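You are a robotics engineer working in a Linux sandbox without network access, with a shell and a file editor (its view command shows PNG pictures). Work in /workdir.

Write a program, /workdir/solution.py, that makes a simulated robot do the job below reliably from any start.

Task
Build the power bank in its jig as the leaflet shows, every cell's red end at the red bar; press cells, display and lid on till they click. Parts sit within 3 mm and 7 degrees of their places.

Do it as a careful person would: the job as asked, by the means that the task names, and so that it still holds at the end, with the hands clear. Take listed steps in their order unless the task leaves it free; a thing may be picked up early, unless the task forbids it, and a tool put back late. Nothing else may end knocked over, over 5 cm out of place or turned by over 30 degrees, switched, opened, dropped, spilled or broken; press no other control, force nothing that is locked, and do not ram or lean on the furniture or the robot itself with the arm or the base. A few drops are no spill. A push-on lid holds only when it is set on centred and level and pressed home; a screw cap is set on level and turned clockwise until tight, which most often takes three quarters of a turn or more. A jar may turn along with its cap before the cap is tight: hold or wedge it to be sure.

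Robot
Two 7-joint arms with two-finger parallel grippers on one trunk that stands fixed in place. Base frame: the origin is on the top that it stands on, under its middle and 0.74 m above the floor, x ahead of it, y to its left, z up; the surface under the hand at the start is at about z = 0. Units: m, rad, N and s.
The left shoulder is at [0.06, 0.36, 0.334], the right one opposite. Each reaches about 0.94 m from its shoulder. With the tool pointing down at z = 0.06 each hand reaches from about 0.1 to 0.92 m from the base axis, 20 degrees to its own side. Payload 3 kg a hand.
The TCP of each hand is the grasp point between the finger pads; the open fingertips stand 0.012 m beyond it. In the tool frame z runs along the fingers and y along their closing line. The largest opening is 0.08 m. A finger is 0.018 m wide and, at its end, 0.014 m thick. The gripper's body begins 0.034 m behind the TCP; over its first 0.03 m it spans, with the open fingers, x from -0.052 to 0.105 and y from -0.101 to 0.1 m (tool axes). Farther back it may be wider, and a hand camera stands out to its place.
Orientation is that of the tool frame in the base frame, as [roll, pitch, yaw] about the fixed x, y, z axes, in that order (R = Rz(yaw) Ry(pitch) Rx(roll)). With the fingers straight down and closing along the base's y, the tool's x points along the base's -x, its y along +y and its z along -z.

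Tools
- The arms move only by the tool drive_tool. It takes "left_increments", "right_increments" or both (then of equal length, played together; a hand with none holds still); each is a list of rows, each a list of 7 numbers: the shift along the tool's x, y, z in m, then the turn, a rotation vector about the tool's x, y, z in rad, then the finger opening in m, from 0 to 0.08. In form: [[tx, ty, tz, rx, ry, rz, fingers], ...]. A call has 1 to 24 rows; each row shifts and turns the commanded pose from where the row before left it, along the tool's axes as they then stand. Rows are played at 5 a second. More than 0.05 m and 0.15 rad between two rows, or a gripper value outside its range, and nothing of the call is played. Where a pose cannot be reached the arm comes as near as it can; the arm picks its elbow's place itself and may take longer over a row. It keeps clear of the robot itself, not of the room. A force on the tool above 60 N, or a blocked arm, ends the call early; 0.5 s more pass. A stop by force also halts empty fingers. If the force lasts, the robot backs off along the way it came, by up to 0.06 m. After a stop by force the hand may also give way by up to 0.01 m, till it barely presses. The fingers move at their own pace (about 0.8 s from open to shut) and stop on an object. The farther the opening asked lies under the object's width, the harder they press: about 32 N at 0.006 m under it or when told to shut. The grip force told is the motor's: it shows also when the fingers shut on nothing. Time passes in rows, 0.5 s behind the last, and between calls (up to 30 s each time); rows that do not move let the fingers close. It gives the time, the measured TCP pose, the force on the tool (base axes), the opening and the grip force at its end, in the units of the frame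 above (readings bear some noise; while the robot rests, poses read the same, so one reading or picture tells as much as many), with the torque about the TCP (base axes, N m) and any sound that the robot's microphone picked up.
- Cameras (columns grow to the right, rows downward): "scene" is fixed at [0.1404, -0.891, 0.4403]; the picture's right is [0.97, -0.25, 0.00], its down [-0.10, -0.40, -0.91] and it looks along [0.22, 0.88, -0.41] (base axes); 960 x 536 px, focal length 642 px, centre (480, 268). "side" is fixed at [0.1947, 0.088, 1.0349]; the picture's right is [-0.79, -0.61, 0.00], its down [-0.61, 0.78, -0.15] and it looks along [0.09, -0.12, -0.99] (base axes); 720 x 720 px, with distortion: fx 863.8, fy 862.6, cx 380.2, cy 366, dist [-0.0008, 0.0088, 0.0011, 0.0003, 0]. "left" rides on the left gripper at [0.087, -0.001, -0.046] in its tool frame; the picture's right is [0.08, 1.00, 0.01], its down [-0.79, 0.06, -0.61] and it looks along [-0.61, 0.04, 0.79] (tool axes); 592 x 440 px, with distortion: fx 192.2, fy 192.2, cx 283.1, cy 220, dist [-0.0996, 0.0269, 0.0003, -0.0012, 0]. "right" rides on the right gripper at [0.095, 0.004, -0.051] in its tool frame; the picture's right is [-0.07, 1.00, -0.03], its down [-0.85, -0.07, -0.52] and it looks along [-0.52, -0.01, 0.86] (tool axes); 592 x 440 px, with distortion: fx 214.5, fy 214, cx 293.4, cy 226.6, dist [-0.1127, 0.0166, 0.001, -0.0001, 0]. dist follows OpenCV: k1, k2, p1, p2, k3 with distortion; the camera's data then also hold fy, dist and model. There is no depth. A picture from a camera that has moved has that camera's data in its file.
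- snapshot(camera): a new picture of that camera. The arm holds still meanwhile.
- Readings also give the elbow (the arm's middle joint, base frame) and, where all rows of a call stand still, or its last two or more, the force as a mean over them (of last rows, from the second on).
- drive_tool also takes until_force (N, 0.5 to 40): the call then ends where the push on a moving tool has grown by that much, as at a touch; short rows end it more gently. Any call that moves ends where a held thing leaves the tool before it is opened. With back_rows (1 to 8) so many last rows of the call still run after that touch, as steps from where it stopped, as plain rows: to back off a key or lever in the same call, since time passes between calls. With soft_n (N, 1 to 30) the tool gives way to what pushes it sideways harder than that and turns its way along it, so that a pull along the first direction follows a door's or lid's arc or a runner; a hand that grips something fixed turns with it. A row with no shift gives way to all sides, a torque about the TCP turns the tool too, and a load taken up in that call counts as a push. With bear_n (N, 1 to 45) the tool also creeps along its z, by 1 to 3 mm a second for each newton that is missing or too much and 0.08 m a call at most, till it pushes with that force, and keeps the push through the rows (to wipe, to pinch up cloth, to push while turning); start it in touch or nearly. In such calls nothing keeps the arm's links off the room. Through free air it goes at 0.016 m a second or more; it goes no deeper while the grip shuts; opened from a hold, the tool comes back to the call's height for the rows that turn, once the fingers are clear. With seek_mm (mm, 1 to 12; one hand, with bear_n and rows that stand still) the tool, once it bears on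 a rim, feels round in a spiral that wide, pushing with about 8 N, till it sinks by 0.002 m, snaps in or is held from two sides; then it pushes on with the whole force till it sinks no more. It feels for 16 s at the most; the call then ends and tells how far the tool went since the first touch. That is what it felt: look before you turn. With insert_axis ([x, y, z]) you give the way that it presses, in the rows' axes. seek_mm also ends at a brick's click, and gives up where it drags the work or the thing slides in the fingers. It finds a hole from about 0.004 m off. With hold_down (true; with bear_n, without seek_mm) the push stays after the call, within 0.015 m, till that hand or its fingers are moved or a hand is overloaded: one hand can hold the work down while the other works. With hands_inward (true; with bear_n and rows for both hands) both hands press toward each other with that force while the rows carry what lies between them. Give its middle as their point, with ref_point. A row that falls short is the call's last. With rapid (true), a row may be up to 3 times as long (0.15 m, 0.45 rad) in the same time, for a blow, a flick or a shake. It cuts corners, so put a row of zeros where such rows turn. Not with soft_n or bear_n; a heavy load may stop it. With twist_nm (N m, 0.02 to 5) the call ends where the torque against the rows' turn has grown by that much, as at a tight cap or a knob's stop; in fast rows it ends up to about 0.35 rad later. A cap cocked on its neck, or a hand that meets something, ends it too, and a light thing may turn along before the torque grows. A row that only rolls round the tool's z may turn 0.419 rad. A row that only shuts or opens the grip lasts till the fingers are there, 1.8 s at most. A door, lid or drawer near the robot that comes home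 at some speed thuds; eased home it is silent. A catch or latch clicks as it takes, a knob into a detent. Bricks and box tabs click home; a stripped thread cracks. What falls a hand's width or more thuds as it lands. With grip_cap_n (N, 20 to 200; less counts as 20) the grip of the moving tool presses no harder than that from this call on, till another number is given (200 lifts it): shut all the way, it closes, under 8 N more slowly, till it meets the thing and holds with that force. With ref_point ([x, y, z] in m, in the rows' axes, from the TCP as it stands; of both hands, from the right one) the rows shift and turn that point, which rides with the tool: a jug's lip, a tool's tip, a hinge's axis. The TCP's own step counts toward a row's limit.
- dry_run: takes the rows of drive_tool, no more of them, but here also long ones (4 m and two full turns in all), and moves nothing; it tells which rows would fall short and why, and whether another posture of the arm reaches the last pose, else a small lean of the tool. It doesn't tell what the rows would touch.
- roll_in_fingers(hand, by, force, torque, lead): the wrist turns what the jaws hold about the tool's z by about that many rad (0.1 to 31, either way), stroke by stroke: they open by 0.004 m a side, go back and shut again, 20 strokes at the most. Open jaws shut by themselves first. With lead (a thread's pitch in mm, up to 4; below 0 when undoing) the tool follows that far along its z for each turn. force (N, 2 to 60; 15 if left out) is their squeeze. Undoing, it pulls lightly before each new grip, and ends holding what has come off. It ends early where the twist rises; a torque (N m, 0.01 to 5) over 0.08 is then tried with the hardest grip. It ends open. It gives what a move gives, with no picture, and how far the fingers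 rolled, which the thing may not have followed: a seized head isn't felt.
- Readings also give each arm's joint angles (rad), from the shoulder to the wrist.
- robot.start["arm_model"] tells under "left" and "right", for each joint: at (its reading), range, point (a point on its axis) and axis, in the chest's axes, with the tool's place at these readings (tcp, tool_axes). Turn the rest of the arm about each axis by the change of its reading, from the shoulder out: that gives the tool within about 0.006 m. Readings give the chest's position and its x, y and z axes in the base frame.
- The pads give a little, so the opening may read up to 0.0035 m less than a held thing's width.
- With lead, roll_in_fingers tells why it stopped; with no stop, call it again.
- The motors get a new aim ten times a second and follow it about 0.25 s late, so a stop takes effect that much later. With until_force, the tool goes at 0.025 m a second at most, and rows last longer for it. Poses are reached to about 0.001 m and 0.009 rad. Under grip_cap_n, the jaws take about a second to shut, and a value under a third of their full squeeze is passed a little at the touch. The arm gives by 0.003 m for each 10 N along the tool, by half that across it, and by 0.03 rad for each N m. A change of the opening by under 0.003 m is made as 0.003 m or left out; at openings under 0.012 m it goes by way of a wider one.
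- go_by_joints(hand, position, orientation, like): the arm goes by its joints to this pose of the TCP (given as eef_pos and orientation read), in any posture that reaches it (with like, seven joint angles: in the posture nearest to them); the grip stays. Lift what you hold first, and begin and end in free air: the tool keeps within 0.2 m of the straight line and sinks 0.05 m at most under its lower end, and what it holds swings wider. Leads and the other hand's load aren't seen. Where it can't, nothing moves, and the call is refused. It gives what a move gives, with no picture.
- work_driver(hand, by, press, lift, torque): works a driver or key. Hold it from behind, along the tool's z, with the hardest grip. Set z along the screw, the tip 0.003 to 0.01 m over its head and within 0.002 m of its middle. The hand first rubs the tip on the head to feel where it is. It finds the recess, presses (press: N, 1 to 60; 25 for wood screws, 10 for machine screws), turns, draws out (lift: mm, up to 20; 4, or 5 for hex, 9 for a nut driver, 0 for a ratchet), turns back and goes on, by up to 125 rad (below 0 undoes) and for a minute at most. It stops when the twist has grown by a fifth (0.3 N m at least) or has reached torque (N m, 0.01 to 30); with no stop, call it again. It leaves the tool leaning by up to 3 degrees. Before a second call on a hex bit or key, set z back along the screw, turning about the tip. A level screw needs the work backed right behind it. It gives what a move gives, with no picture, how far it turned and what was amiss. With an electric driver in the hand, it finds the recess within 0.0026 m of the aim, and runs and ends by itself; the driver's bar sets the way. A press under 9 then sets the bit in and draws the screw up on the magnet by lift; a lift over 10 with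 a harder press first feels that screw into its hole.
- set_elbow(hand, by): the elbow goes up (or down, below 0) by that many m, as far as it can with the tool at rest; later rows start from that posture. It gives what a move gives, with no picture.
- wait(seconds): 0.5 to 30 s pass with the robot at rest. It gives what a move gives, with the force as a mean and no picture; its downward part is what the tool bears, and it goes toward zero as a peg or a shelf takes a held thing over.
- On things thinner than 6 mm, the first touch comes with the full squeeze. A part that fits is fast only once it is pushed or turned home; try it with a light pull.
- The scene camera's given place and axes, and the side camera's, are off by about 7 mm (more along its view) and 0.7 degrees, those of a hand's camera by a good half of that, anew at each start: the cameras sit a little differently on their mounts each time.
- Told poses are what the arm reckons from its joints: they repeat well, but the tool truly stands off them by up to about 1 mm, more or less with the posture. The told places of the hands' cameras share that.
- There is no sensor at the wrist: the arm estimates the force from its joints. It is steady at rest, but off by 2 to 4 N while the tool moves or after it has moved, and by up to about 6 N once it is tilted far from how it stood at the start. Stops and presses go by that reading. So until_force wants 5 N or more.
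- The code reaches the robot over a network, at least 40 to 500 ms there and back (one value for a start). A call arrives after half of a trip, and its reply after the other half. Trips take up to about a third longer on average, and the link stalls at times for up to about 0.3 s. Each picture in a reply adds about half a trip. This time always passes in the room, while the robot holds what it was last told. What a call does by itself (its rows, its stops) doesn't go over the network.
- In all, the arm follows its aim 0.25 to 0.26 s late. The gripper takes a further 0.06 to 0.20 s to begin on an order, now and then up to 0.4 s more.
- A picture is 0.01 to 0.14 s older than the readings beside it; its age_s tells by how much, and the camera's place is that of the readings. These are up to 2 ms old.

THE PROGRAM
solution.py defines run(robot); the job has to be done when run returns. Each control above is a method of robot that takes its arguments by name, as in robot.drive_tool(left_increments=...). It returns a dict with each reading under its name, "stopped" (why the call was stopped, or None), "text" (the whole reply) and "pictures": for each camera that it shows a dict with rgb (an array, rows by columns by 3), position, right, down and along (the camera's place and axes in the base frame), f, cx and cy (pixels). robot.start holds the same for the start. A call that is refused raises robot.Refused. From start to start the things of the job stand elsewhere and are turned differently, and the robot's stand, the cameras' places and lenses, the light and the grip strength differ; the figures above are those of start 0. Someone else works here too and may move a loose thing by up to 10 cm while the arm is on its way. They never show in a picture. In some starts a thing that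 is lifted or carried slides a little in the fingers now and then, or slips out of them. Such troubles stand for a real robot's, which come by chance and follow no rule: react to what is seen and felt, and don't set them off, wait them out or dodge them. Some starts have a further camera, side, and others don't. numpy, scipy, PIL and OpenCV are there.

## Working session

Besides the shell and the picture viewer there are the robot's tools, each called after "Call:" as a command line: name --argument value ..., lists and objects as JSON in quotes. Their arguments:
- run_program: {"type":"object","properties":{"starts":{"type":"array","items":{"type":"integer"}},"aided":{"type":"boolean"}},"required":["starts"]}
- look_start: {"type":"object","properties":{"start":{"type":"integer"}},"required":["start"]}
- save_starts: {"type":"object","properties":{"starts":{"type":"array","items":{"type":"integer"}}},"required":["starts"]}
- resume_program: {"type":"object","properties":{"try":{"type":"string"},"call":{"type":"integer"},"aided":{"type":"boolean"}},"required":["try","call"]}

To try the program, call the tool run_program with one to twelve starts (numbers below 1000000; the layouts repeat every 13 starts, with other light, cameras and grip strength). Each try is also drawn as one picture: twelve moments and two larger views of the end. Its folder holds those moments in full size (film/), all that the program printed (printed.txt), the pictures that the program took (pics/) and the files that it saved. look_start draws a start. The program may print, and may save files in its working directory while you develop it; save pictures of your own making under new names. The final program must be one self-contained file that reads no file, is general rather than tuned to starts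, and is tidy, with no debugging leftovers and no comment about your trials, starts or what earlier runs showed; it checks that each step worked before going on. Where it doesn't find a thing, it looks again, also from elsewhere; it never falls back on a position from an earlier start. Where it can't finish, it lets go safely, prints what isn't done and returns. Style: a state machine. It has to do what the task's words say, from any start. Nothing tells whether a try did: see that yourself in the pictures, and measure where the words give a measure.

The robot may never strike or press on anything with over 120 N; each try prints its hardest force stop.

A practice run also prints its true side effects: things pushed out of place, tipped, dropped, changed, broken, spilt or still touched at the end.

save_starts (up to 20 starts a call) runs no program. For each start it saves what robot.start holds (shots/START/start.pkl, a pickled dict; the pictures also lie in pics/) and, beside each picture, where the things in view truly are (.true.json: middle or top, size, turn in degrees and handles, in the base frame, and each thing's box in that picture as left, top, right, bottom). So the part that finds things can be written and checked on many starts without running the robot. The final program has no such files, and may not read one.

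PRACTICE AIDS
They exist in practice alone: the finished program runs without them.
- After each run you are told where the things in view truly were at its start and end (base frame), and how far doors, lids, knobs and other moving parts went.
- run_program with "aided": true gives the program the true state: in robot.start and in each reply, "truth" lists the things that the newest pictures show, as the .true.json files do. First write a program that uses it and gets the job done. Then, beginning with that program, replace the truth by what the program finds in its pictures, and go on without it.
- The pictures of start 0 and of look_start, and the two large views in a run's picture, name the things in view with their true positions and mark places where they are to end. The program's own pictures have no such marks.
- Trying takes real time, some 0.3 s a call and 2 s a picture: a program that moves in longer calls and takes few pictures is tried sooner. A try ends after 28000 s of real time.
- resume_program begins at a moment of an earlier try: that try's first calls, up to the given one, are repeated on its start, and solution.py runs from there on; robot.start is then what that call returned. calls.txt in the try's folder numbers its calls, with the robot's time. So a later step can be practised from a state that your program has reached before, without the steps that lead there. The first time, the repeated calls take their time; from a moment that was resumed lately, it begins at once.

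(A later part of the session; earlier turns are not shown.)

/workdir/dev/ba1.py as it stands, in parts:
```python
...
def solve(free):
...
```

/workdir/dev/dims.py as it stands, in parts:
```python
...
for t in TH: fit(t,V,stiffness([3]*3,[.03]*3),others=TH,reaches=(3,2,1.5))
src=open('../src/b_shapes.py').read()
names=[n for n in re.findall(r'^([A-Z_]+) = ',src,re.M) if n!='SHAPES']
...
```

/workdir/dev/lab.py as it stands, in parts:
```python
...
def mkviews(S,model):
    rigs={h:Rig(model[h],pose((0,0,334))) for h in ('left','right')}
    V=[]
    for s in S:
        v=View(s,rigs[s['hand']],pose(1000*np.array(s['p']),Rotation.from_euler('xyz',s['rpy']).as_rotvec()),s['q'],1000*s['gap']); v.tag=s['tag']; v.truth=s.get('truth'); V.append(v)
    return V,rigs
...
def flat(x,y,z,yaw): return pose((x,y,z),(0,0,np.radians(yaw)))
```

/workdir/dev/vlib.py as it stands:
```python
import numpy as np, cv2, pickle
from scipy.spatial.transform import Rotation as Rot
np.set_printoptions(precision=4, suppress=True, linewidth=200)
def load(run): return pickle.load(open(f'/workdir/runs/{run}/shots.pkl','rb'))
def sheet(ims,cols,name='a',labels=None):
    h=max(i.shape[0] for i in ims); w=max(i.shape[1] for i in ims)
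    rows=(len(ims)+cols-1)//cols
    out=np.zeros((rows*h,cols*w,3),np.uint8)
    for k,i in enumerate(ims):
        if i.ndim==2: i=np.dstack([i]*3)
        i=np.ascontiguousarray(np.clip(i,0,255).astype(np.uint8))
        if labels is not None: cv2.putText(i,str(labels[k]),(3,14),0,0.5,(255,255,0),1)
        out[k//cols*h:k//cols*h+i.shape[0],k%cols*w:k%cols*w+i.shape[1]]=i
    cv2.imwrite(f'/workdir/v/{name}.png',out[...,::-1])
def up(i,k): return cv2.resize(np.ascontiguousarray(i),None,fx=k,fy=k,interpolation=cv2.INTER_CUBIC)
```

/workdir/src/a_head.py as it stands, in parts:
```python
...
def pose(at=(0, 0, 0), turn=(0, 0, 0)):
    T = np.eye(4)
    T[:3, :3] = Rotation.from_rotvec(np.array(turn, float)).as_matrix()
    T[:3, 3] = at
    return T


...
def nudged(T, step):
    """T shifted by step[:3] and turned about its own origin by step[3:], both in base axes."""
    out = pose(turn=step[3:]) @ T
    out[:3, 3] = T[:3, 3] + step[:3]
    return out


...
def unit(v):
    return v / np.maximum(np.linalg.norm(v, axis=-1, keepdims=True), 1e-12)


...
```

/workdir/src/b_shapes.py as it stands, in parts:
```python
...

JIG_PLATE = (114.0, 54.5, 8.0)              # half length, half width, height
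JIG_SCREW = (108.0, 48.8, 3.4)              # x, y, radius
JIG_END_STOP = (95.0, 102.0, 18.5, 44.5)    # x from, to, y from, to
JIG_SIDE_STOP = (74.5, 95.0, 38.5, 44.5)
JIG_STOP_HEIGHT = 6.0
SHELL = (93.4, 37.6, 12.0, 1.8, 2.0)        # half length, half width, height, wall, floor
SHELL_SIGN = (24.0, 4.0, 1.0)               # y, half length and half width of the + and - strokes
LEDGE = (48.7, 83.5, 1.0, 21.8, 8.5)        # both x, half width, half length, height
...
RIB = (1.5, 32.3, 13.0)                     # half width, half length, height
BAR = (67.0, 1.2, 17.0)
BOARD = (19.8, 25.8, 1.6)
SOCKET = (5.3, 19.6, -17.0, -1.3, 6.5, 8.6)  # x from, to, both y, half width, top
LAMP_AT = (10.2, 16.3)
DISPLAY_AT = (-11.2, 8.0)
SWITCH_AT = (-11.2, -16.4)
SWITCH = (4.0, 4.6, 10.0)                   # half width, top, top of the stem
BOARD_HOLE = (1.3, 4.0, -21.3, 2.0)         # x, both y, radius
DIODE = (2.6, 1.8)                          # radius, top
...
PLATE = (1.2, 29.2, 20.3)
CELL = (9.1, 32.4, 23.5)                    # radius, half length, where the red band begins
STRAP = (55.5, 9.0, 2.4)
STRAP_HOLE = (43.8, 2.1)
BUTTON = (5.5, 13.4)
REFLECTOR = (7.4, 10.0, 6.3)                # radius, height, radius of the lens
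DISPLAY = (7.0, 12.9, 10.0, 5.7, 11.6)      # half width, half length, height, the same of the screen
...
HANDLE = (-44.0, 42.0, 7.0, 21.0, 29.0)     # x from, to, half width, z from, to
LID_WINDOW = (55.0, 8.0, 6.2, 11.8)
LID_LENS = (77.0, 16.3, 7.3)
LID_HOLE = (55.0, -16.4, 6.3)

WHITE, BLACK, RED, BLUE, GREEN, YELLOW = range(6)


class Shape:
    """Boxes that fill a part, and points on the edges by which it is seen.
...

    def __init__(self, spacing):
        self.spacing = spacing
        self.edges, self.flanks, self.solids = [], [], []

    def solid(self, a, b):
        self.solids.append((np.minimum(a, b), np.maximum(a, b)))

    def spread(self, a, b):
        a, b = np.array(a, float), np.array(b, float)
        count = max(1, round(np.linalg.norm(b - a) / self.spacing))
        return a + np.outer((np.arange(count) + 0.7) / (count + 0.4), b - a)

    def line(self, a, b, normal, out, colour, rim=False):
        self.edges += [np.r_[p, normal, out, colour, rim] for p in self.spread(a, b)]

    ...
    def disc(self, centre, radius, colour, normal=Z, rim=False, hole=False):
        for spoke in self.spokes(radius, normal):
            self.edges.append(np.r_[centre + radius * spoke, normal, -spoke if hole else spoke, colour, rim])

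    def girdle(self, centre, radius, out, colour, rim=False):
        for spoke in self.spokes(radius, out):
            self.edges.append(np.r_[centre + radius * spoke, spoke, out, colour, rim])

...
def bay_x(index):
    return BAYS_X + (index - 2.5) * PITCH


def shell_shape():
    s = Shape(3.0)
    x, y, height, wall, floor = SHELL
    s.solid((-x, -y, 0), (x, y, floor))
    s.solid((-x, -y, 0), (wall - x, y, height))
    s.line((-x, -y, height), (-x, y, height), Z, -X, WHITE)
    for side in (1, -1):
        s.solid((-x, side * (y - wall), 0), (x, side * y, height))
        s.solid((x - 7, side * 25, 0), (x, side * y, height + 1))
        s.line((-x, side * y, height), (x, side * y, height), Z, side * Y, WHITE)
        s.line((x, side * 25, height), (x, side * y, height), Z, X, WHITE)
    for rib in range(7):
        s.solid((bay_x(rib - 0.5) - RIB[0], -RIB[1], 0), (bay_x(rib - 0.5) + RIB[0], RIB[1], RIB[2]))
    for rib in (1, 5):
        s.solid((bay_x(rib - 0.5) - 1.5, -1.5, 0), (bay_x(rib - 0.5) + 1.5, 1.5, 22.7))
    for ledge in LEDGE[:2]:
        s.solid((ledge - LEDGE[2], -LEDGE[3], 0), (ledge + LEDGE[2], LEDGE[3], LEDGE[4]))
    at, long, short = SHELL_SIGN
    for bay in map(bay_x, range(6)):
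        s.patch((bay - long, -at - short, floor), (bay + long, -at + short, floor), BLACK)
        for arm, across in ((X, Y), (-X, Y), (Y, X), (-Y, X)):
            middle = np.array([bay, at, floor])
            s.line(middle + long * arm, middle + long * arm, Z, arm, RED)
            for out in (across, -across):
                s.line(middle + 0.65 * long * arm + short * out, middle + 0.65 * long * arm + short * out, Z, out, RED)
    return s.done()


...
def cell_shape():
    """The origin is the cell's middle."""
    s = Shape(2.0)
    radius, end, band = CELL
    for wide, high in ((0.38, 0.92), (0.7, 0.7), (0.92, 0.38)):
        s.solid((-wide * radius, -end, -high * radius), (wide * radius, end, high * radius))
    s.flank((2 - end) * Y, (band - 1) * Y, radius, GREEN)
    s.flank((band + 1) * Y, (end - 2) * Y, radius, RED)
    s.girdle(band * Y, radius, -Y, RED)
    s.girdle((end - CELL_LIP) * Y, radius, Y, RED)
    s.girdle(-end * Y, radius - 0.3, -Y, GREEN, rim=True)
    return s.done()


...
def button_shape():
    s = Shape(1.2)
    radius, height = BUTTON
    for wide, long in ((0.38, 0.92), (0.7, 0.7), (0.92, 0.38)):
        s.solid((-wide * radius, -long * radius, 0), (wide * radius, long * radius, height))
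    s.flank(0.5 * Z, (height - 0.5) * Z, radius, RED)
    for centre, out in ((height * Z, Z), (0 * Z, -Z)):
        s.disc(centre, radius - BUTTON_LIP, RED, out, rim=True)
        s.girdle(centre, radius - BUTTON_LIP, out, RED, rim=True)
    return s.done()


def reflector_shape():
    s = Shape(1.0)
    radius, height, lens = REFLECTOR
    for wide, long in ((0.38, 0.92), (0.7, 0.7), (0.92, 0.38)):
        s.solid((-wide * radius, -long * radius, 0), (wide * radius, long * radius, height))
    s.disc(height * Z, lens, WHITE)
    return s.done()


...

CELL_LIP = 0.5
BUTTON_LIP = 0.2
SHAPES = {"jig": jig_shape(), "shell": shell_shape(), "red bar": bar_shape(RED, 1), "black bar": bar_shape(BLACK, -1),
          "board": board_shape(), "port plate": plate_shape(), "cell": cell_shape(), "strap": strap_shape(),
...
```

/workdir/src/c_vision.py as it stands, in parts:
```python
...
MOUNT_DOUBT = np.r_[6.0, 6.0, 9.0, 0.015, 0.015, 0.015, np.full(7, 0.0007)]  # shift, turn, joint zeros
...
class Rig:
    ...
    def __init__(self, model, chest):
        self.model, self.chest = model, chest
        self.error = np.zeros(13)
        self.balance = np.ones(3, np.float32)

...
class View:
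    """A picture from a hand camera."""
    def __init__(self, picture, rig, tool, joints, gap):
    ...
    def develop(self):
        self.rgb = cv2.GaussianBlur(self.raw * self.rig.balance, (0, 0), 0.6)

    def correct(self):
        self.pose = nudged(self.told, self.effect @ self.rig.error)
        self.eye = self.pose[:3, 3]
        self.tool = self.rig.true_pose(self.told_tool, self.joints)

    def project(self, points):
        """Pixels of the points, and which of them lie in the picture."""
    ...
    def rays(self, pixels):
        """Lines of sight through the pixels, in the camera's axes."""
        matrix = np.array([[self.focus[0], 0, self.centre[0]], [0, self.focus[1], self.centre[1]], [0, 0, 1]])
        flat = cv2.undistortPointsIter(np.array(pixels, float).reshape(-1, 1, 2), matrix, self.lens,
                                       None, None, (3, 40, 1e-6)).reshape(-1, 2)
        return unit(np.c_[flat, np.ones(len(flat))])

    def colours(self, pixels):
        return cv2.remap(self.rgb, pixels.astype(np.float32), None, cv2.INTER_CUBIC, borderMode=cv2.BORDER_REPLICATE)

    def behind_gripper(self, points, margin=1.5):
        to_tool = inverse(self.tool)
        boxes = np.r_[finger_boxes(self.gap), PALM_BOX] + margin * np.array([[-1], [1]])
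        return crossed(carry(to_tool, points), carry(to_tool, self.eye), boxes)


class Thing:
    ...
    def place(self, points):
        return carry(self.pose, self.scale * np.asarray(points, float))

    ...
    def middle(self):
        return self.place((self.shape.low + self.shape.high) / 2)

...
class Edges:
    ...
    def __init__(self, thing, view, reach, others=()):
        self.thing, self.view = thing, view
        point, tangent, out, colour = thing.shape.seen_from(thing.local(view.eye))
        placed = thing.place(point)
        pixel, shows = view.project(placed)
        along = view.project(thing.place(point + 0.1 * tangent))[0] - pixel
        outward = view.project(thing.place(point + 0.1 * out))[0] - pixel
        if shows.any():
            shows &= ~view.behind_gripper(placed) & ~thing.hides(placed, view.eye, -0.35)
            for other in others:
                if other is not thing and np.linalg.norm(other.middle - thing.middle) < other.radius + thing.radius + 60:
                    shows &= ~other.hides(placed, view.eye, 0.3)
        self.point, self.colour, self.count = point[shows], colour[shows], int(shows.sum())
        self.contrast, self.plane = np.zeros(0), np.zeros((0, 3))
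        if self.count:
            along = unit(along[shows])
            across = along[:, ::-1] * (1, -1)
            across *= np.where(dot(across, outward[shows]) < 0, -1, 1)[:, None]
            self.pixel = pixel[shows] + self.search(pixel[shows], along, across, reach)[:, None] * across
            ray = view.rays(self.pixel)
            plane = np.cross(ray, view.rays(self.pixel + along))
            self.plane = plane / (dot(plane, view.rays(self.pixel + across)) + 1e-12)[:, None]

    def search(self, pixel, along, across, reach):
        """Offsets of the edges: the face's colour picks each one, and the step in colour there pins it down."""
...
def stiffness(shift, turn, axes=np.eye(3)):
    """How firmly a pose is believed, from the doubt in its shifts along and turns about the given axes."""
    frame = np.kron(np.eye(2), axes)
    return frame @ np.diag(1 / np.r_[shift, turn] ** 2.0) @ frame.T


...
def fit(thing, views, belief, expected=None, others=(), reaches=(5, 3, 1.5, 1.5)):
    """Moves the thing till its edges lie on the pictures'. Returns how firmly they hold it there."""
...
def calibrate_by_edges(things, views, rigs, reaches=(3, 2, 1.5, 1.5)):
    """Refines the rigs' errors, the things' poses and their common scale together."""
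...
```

View /workdir/v/a.png

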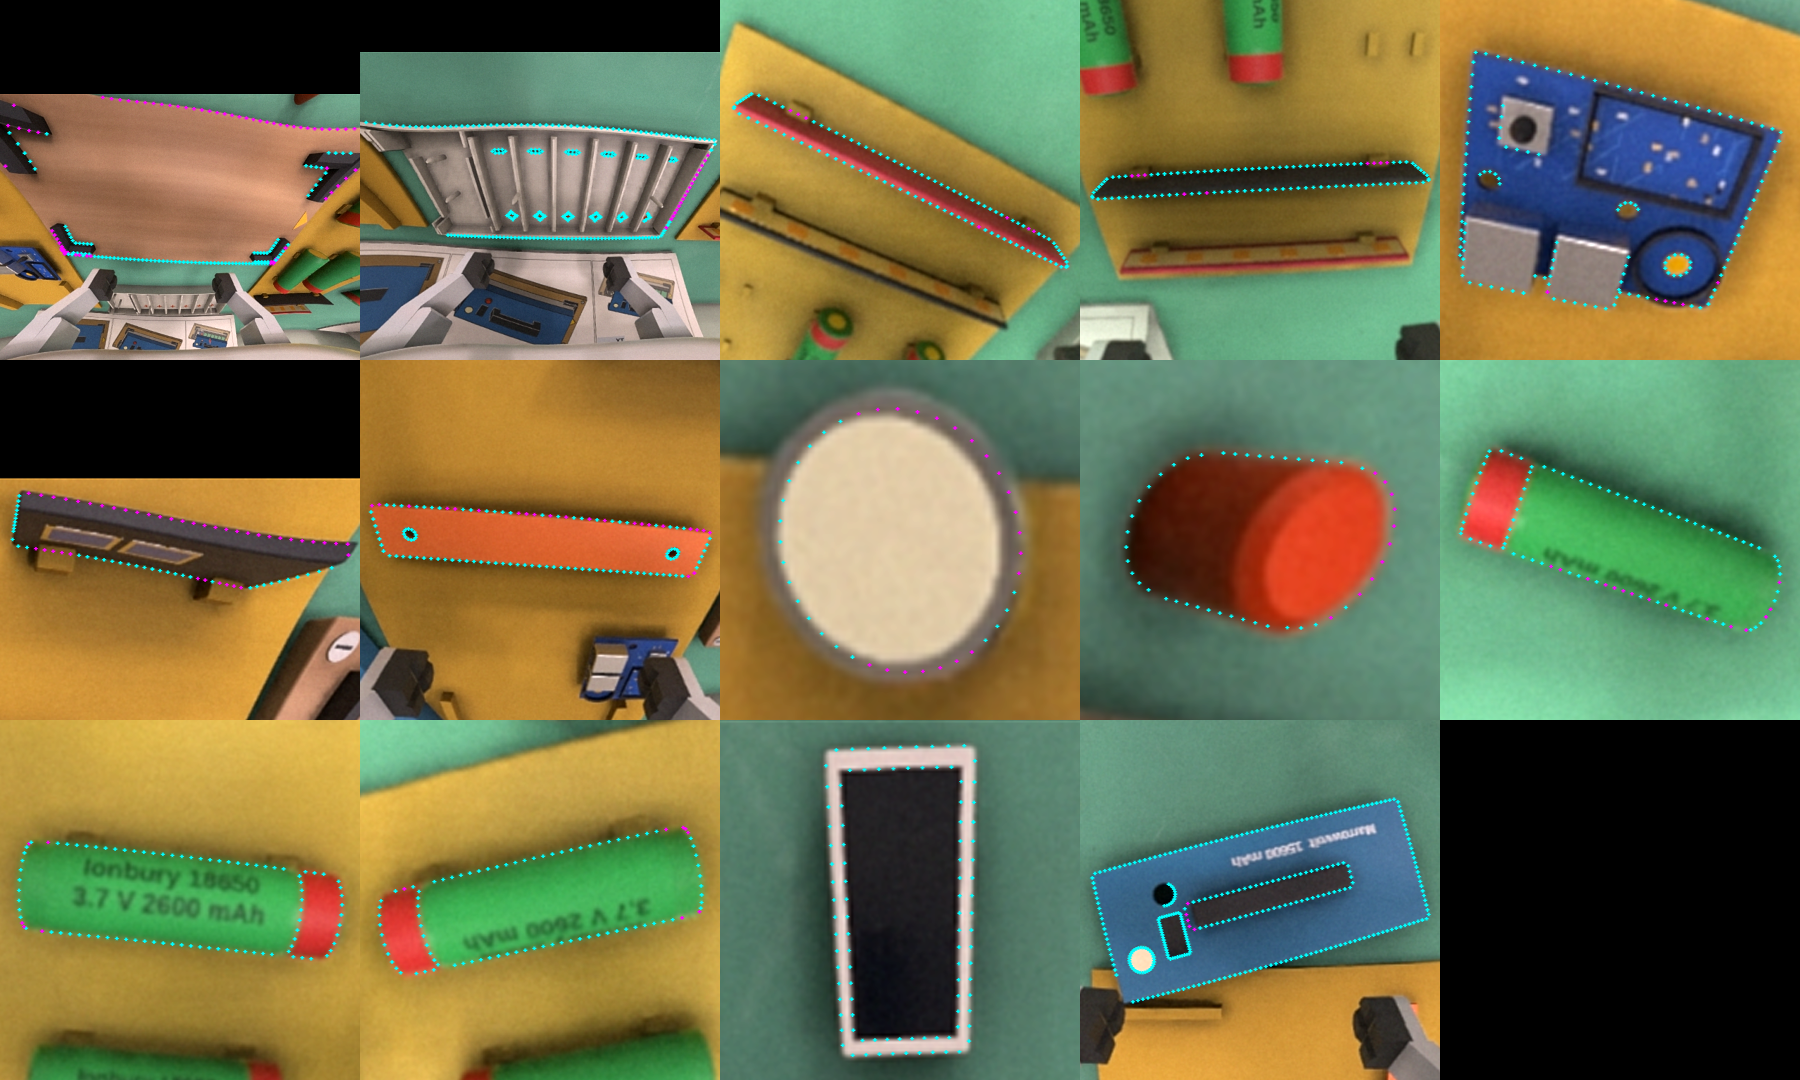

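```bash
cd /workdir; python3 - <<'E'
import re
p='src/b_shapes.py'; s=open(p).read()
new={'JIG_PLATE':'(113.5, 54.4, 8.0)','JIG_SCREW':'(107.75, 48.8, 3.25)','JIG_END_STOP':'(94.2, 100.2, 18.5, 44.4)','JIG_SIDE_STOP':'(74.5, 94.2, 38.5, 44.4)','JIG_STOP_HEIGHT':'6.6',
'SHELL':'(93.4, 37.8, 12.0, 1.8, 2.0)','SHELL_SIGN':'(23.85, 4.0, 1.0)','PITCH':'22.1','BAYS_X':'-24.05','BAR':'(66.9, 1.15, 17.0)','BOARD':'(19.8, 25.8, 1.6)',
'SOCKET':'(5.4, 19.3, -17.0, -1.1, 6.5, 8.2)','LAMP_AT':'(10.4, 16.4)','DISPLAY_AT':'(-11.05, 7.9)','SWITCH_AT':'(-11.05, -16.0)','BOARD_HOLE':'(1.3, 3.95, -21.5, 1.95)',
'PLATE':'(1.15, 29.1, 20.1)','CELL':'(9.1, 32.4, 22.5, 30.9)','STRAP':'(55.4, 8.85, 2.4)','STRAP_HOLE':'(44.2, 2.03)','BUTTON':'(5.4, 13.4, 0.5)','REFLECTOR':'(7.4, 10.0, 6.6)',
'DISPLAY':'(6.92, 12.87, 10.0, 5.68, 11.5)','LID':'(93.4, 37.8, 13.3)','HANDLE':'(-45.1, 42.5, 6.8, 21.0, 28.4)','LID_WINDOW':'(55.55, 7.85, 6.4, 11.85)','LID_LENS':'(77.0, 16.3, 7.1)','LID_HOLE':'(55.5, -16.0, 6.3)'}
for k,v in new.items():
    def f(m):
        code=f'{k} = {v}'; c=m.group(2)
        return (code.ljust(43)+' '+c) if c else code
    s=re.sub(rf'^{k} = ([^#\n]*)(#.*)?$',f,s,flags=re.M)
s=s.replace('where the red band begins','both edges of the red band').replace('radius of the lens','radius of its bright top')
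s=s.replace('BUTTON = (5.4, 13.4, 0.5)','BUTTON = (5.4, 13.4, 0.5)'.ljust(44)+'# radius, height, bevel')
s=s.replace('radius, end, band = CELL','radius, end, band, band_end = CELL').replace('(end - CELL_LIP) * Y','band_end * Y').replace('CELL_LIP = 0.5\nBUTTON_LIP = 0.2\n','')
s=s.replace('radius, height = BUTTON','radius, height, bevel = BUTTON').replace('''    for centre, out in ((height * Z, Z), (0 * Z, -Z)):
        s.disc(centre, radius - BUTTON_LIP, RED, out, rim=True)
        s.girdle(centre, radius - BUTTON_LIP, out, RED, rim=True)''','''    for centre, out, rim in (((height - bevel / 2) * Z, Z, radius - bevel / 2), (0 * Z, -Z, radius)):
        s.disc(centre, rim, RED, out, rim=True)
        s.girdle(centre, rim, out, RED, rim=True)''')
s=s.replace('''    s.line((-x, -y, height), (-x, y, height), Z, -X, WHITE)
''','''    s.line((-x, -y, height), (-x, y, height), Z, -X, WHITE)
    s.solid((wall - x, -RIB[1], 0), (4 - x, RIB[1], RIB[2] + 2))
''').replace('''    s.solid((wall - x, -RIB[1], 0), (4 - x, RIB[1], RIB[2] + 2))
''','')
s=s.replace('''    def __init__(self, spacing):
        self.spacing = spacing
''','''    def __init__(self, spacing, glints=False):
        self.spacing = spacing
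        self.glints = glints    # how large a glinting part looks depends on the light
''').replace('s = Shape(1.0)','s = Shape(1.0, glints=True)')
s=s.replace('''    def spread(''','''    def post(self, radius, height):
        for wide, long in ROUND:
            self.solid((-wide * radius, -long * radius, 0), (wide * radius, long * radius, height))

    def spread(''').replace('''    for wide, long in ((0.38, 0.92), (0.7, 0.7), (0.92, 0.38)):
        s.solid((-wide * radius, -long * radius, 0), (wide * radius, long * radius, height))
''','''    s.post(radius, height)
''').replace('in ((0.38, 0.92), (0.7, 0.7), (0.92, 0.38)):','in ROUND:').replace('YELLOW = range(6)\n','YELLOW = range(6)\nROUND = ((0.26, 0.96), (0.7, 0.7), (0.96, 0.26))    # three rectangles that fill a circle\n')
open(p,'w').write(s)
p='src/c_vision.py'; s=open(p).read()
s=s.replace('''            self.pixel = pixel[shows] + self.search(pixel[shows], along, across, reach)[:, None] * across
''','''            offset = self.search(pixel[shows], along, across, reach + 2 * thing.shape.glints)
            self.pixel = pixel[shows] + (offset - thing.shape.glints * np.median(offset))[:, None] * across
''')
s+='''

def plan_view(view, height, grain, radius):
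    """The picture as seen from straight above, on the level at this height: image, what is seen, places."""
    steps = np.arange(-radius, radius, grain, dtype=np.float32)
    places = np.dstack([*np.meshgrid(view.eye[0] + steps, view.eye[1] - steps), np.full((len(steps),) * 2, height)])
    pixels, seen = view.project(places)
    coarse = places[::4, ::4]
    covered = view.behind_gripper(coarse.reshape(-1, 3), 4).reshape(coarse.shape[:2])
    seen &= ~np.kron(covered, np.ones((4, 4), bool))[:len(steps), :len(steps)]
    return view.colours(pixels), seen, places


def landmarks(view):
    """Lines of sight, in the camera's axes, to distinct spots of a picture, and their descriptions."""
    grain = 0.8 * view.eye[2] / view.focus[0]
    image, seen, places = plan_view(view, 0, grain, 1.5 * view.eye[2])
    grey = image.mean(-1)
    grey = np.clip(grey * 220 / np.percentile(grey[seen], 99), 0, 255).astype(np.uint8)
    spots, looks = cv2.SIFT_create(900, contrastThreshold=0.02).detectAndCompute(
        grey, cv2.erode(seen.astype(np.uint8), np.ones((9, 9))))
    small = [i for i, spot in enumerate(spots) if spot.size < 10]
    if len(small) < 3:
        return None
    at = np.array([spots[i].pt for i in small]) - 0.25
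    found = places[0, 0] + grain * np.c_[at[:, 0], -at[:, 1], np.zeros(len(at))]
    return unit((found - view.eye) @ view.pose[:3, :3]), looks[small]


def meeting(eyes, rays):
    """Where pairs of lines of sight come nearest, how far along each that is, and by what angle they miss."""
    base, normal = eyes[1] - eyes[0], np.cross(rays[0], rays[1])
    lengths = np.array([dot(np.cross(base, ray), normal) for ray in rays[::-1]]) / (dot(normal, normal) + 1e-12)
    miss = dot(base, unit(normal)) / (np.hypot(*lengths) + 1e-6)
    return (eyes + lengths[..., None] * rays).mean(0), lengths, miss


def calibrate_by_landmarks(views, rigs):
    """Finds the rigs' errors from spots that show in two pictures. Returns the spots' places."""
    marks = [landmarks(view) for view in views]
    owners, sights = [], []
    for i, j in itertools.combinations([i for i, mark in enumerate(marks) if mark], 2):
        if 50 < np.linalg.norm(views[i].eye - views[j].eye) < 300:
            for best, second in cv2.BFMatcher().knnMatch(marks[i][1], marks[j][1], k=2):
                if best.distance < min(0.75 * second.distance, 220):
                    owners.append((i, j))
                    sights.append((marks[i][0][best.queryIdx], marks[j][0][best.trainIdx]))
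    owners, sights = np.array(owners, int).reshape(-1, 2).T, np.array(sights).reshape(-1, 2, 3).transpose(1, 0, 2)

    def meet(errors):
        poses = np.array([nudged(view.told, view.effect @ errors.reshape(-1, 13)[rigs.index(view.rig)])
                          for view in views])[owners]
        return meeting(poses[..., :3, 3], np.einsum("knij,knj->kni", poses[..., :3, :3], sights))

    errors, doubt = np.concatenate([rig.error for rig in rigs]), np.tile(MOUNT_DOUBT, len(rigs))
    for tolerance in np.geomspace(0.03, 0.0015, 12):
        places, lengths, miss = meet(errors)
        sound = (lengths.min(0) > 100) & (lengths.max(0) < 600) & (places[:, 2] > -40)
        rows = np.array([(meet(errors + 1e-3 * step)[2] - miss) * 1e3 for step in np.diag(doubt)]).T
        weighted = rows.T * sound / (1 + (miss / tolerance) ** 2) ** 2 / (3 * tolerance) ** 2
        errors = errors - doubt * np.linalg.solve(weighted @ rows + np.eye(len(doubt)), weighted @ miss + errors / doubt)
    for rig, error in zip(rigs, errors.reshape(-1, 13)):
        rig.error = error
    for view in views:
        view.correct()
    places, _, miss = meet(errors)
    return places[sound & (np.abs(miss) < 0.002)]


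def balance_colours(rig, views):
    """Takes the palest things that a camera has seen for white."""
    own = [view for view in views if view.rig is rig]
    rgb = np.concatenate([cv2.resize(view.raw, (74, 55), interpolation=cv2.INTER_AREA).reshape(-1, 3) for view in own])
    rgb = rgb[rgb.max(1) < 245]
    white = rgb[rgb.min(1) >= np.percentile(rgb.min(1), 90)].mean(0)
    rig.balance = (180 / white).astype(np.float32)
    for view in own:
        view.develop()
'''
open(p,'w').write(s)
E
cat >> dev/lab.py <<'E'
KIND={'power bank shell':'shell','red contact bar':'red bar','black contact bar':'black bar','power bank board':'board','port plate':'port plate','cell strap':'strap','lamp reflector':'reflector','power button':'button','round cell':'cell','charge display':'display','power bank lid':'lid'}
def truth_things(truth):
    sc=[t for t in truth if t['name'] in('power bank shell','power bank lid')][0]['size'][0]*1000/186.8; out=[]
    for t in truth:
        if t['name'] in KIND:
            th=Thing(KIND[t['name']],flat(*(1000*np.array(t['centre'])),t['yaw']),sc); th.pose[:3,3]-=th.middle-th.pose[:3,3]; th.tilt=t['tilt']; out.append(th)
    return out
def surveyed(run):
    S=load(run); V,rigs=mkviews(S,S[0]['arm_model'])
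    for r in rigs.values(): balance_colours(r,V)
    f=f'/workdir/runs/{run}/cal.pkl'
    if not os.path.exists(f):
        P=calibrate_by_landmarks(V,list(rigs.values())); pickle.dump((P,[r.error for r in rigs.values()]),open(f,'wb'))
    P,E=pickle.load(open(f,'rb'))
    for r,e in zip(rigs.values(),E): r.error=e
    for v in V: v.correct()
    return V,rigs,P,truth_things(max((v.truth for v in V),key=lambda tr:sum(t['name'] in KIND for t in tr)))
LAY=[0,1,2,3,5,6,7,8,9,10,11,12]
E
cat > dev/t1.py <<'E'
exec(open('lab.py').read())
stats={}
probe={'jig':[(60,0,0)],'shell':[(bay_x(2),0,2)],'board':[(-11,12,1.6)],'cell':[(0,-28,9),(0,27,9)],'strap':[(20,0,2.4)],'button':[(0,0,13)],'reflector':[(0,0,10)],'display':[(0,0,10)],'lid':[(-70,20,13),(0,0,28)],'red bar':[(30,0,17)],'black bar':[(30,-1,10)]}
for s in LAY:
    t0=time.time(); V,rigs,P,TH=surveyed(f'005_start{s}'); t1=time.time()
    e0=[r.error.copy() for r in rigs.values()]; T0=[t.middle for t in TH]
    for t in TH: fit(t,sorted(V,key=lambda v:np.linalg.norm(v.eye-t.middle))[:10],stiffness([2]*3,[.05]*3),others=TH,reaches=(3,2,1.5))
    calibrate_by_edges([t for t in TH if t.kind in('shell','lid','board','strap')],V,list(rigs.values()),(2,1.5))
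    d=np.array([t.middle-m for t,m in zip(TH,T0)])
    print(s,len(P),'%.1fs'%(t1-t0),'err',*[r.error[:3] for r in rigs.values()],'chg',*[(r.error-e)[:3] for r,e in zip(rigs.values(),e0)],'dev',np.median(d,0),np.abs(d).max().round(1),[t.middle.round() for t in TH if t.kind=='display' and s==8])
    for t in TH:
        for k,p in enumerate(probe.get(t.kind,[])+{'shell':[(-20,-45,0)],'strap':[(0,30,-7)]}.get(t.kind,[])):
            for r in rigs.values():
                q=t.place([p]); vs=[v for v in V if v.rig is r and v.project(q)[1][0] and not v.behind_gripper(q,4)[0] and np.linalg.norm((v.eye-q[0])[:2])<170]
                for v in vs[:2]: stats.setdefault((t.kind,k),[]).append(cv2.cvtColor(v.colours(v.project(q)[0][None]),cv2.COLOR_RGB2HSV)[0,0])
for k,l in stats.items():
    l=np.array(l); l[:,0]=(l[:,0]+60)%360-60; print(k,*np.percentile(l,[3,50,97],axis=0).T)
E
cd dev; python3 t1.py
```

```text
0 3860 8.9s err [-0.55 -0.62 -1.4 ] [ 0.87  0.93 -4.5 ] chg [ 0.26 -0.04 -0.05] [0.13 0.02 0.19] dev [-0.16  0.33 -0.42] 1.3 []
1 3895 8.2s err [-0.37  3.08  7.72] [2.05 1.99 0.82] chg [ 0.19 -0.21  0.39] [0.06 0.13 0.19] dev [ 0.34 -0.08 -0.07] 1.2 []
2 4002 7.7s err [ 2.46 -2.14 -4.13] [ 0.44 -0.11  6.  ] chg [ 0.02  0.02 -0.01] [-0.01 -0.04  0.33] dev [ 0.39  0.21 -0.36] 1.1 []
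3 3849 7.3s err [-4.32  1.93  9.66] [ 0.91 -0.14  3.65] chg [ 0.08 -0.09  0.2 ] [-0.    0.29 -0.02] dev [ 0.34 -0.17 -0.13] 1.1 []
5 4007 6.1s err [ 2.73 -1.06 -0.54] [ 2.52 -1.57  3.38] chg [-0.07 -0.03  0.26] [ 0.13 -0.15  0.14] dev [-0.27  0.32 -0.33] 3.3 []
6 3374 7.4s err [-3.19 -1.42  2.03] [-1.06 -0.44  0.44] chg [-0.01 -0.09  0.07] [-0.12 -0.12  0.44] dev [ 0.24  0.08 -0.1 ] 1.9 []
7 3256 8.3s err [ 0.62 -3.02 -0.82] [ 0.94 -7.74  2.66] chg [0.14 0.32 0.31] [ 0.2  -0.04  0.06] dev [0.02 0.28 0.03] 1.3 []
8 3528 7.8s err [-3.19  0.62  0.27] [ 0.22 -0.74 10.67] chg [ 0.26 -0.3  -0.09] [ 0.01  0.08 -0.09] dev [ 0.04  0.11 -0.38] 1.1 []
9 3632 8.9s err [ 0.78  0.83 -1.15] [-1.03  3.95 -3.23] chg [0.02 0.12 0.13] [ 0.18 -0.09  0.04] dev [ 0.29 -0.05  0.1 ] 1.5 []
10 2530 10.4s err [-0.18 -0.47 -0.16] [ 1.43 -4.93 -6.44] chg [0.17 0.11 0.55] [-0.12  0.18  0.41] dev [-0.31 -0.62  0.19] 2.0 []
11 3990 10.4s err [-3.79  2.37 -0.35] [ 1.82  0.17 -1.65] chg [-0.21  0.28 -0.21] [-0.04  0.02 -0.02] dev [ 0.24 -0.3  -0.48] 1.3 []
12 3322 8.1s err [ 3.11  2.31 -4.56] [ 0.5   4.51 -2.7 ] chg [0.39 0.11 0.38] [0.15 0.   0.34] dev [-0.02  0.12 -0.16] 1.3 []
('shell', 0) [-16.94  36.44  74.7 ] [0.01 0.03 0.07] [ 88.96 144.01 183.86]
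('shell', 1) [131.49 158.63 177.6 ] [0.28 0.35 0.44] [ 69.79  96.08 138.46]
('red bar', 0) [10.16 18.69 25.4 ] [0.62 0.67 0.77] [ 91.89 119.56 156.26]
('black bar', 0) [36.14 41.33 48.73] [0.22 0.41 0.53] [27.74 42.97 84.67]
('board', 0) [215.65 218.72 222.54] [0.54 0.63 0.76] [ 77.04 103.34 147.32]
('strap', 0) [11.39 18.46 26.25] [0.59 0.69 0.8 ] [150.17 173.94 211.61]
('strap', 1) [36.87 45.81 49.43] [0.6  0.66 0.78] [124.19 155.36 193.24]
('reflector', 0) [41.07 48.68 58.58] [0.09 0.15 0.2 ] [153.15 198.39 244.89]
('button', 0) [-7.5  -2.63 12.51] [0.6  0.69 0.78] [119.71 164.6  192.94]
('cell', 0) [ -4.77 141.24 148.87] [0.44 0.51 0.64] [ 99.14 129.42 184.62]
('cell', 1) [ -7.8    6.65 133.45] [0.49 0.69 0.82] [113.85 154.47 217.74]
('display', 0) [188.27 222.63 258.32] [0.04 0.1  0.21] [22.41 32.29 82.2 ]
('lid', 0) [201.35 209.38 214.79] [0.49 0.59 0.7 ] [ 96.49 120.88 154.7 ]
('lid', 1) [180.48 228.02 272.12] [0.02 0.06 0.1 ] [36.09 49.59 71.82]
```

```bash
cd /workdir/dev; cat > t2.py <<'E'
exec(open('lab.py').read())
ims=[]
for s in (6,8,10,9):
    V,rigs,P,TH=surveyed(f'005_start{s}')
    gx,gy=np.meshgrid(np.arange(660,-60,-1.6),np.arange(680,-680,-1.6),indexing='ij'); G=np.dstack([gx,gy,0*gx+5]); acc=0;n=1e-12
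    for v in V:
        uv,ok=v.project(G); ok&=~np.kron(v.behind_gripper(G[::5,::5].reshape(-1,3),5).reshape(G[::5,::5].shape[:2]),np.ones((5,5),bool))
        w=ok*(v.eye[2]/np.linalg.norm(G-v.eye,axis=-1))**16; acc=acc+v.colours(uv)*w[...,None]; n=n+w[...,None]
    im=np.clip(acc/n*1.2,0,255).astype(np.uint8)
    for p in P[P[:,2]>45]: cv2.circle(im,(int((680-p[1])/1.6),int((660-p[0])/1.6)),1,(255,0,255),-1)
    ims.append(im)
sheet(ims,2,labels=(6,8,10,9))
ims=[]
for s,c in ((11,'side'),(4,'scene'),(1,'scene'),(2,'scene'),(3,'scene'),(5,'scene')):
    p=pickle.load(open(f'../shots/{s}/start.pkl','rb'))['pictures'][c]; v=View(p,rigs['left'],np.eye(4),np.zeros(7),0)
    gx,gz=np.meshgrid(np.arange(-150,150,1.),np.arange(260,-40,-1.)); im=v.colours(v.project(np.dstack([gx,0*gx,gz]))[0]).clip(0,255).astype(np.uint8)
    im[10::50,::5]=255; im[::5,::50]=255; ims.append(im); print(s,v.eye)
sheet(ims,6,'b')
E
python3 t2.py
```

```text
11 [ -242.22 -1337.24  1044.96]
4 [ 69.83 850.86 366.93]
1 [ 161.23 -992.03  541.22]
2 [125.76 846.59 389.87]
3 [ 260.66 -898.73  480.84]
5 [ 451.47 -909.27  401.27]
```

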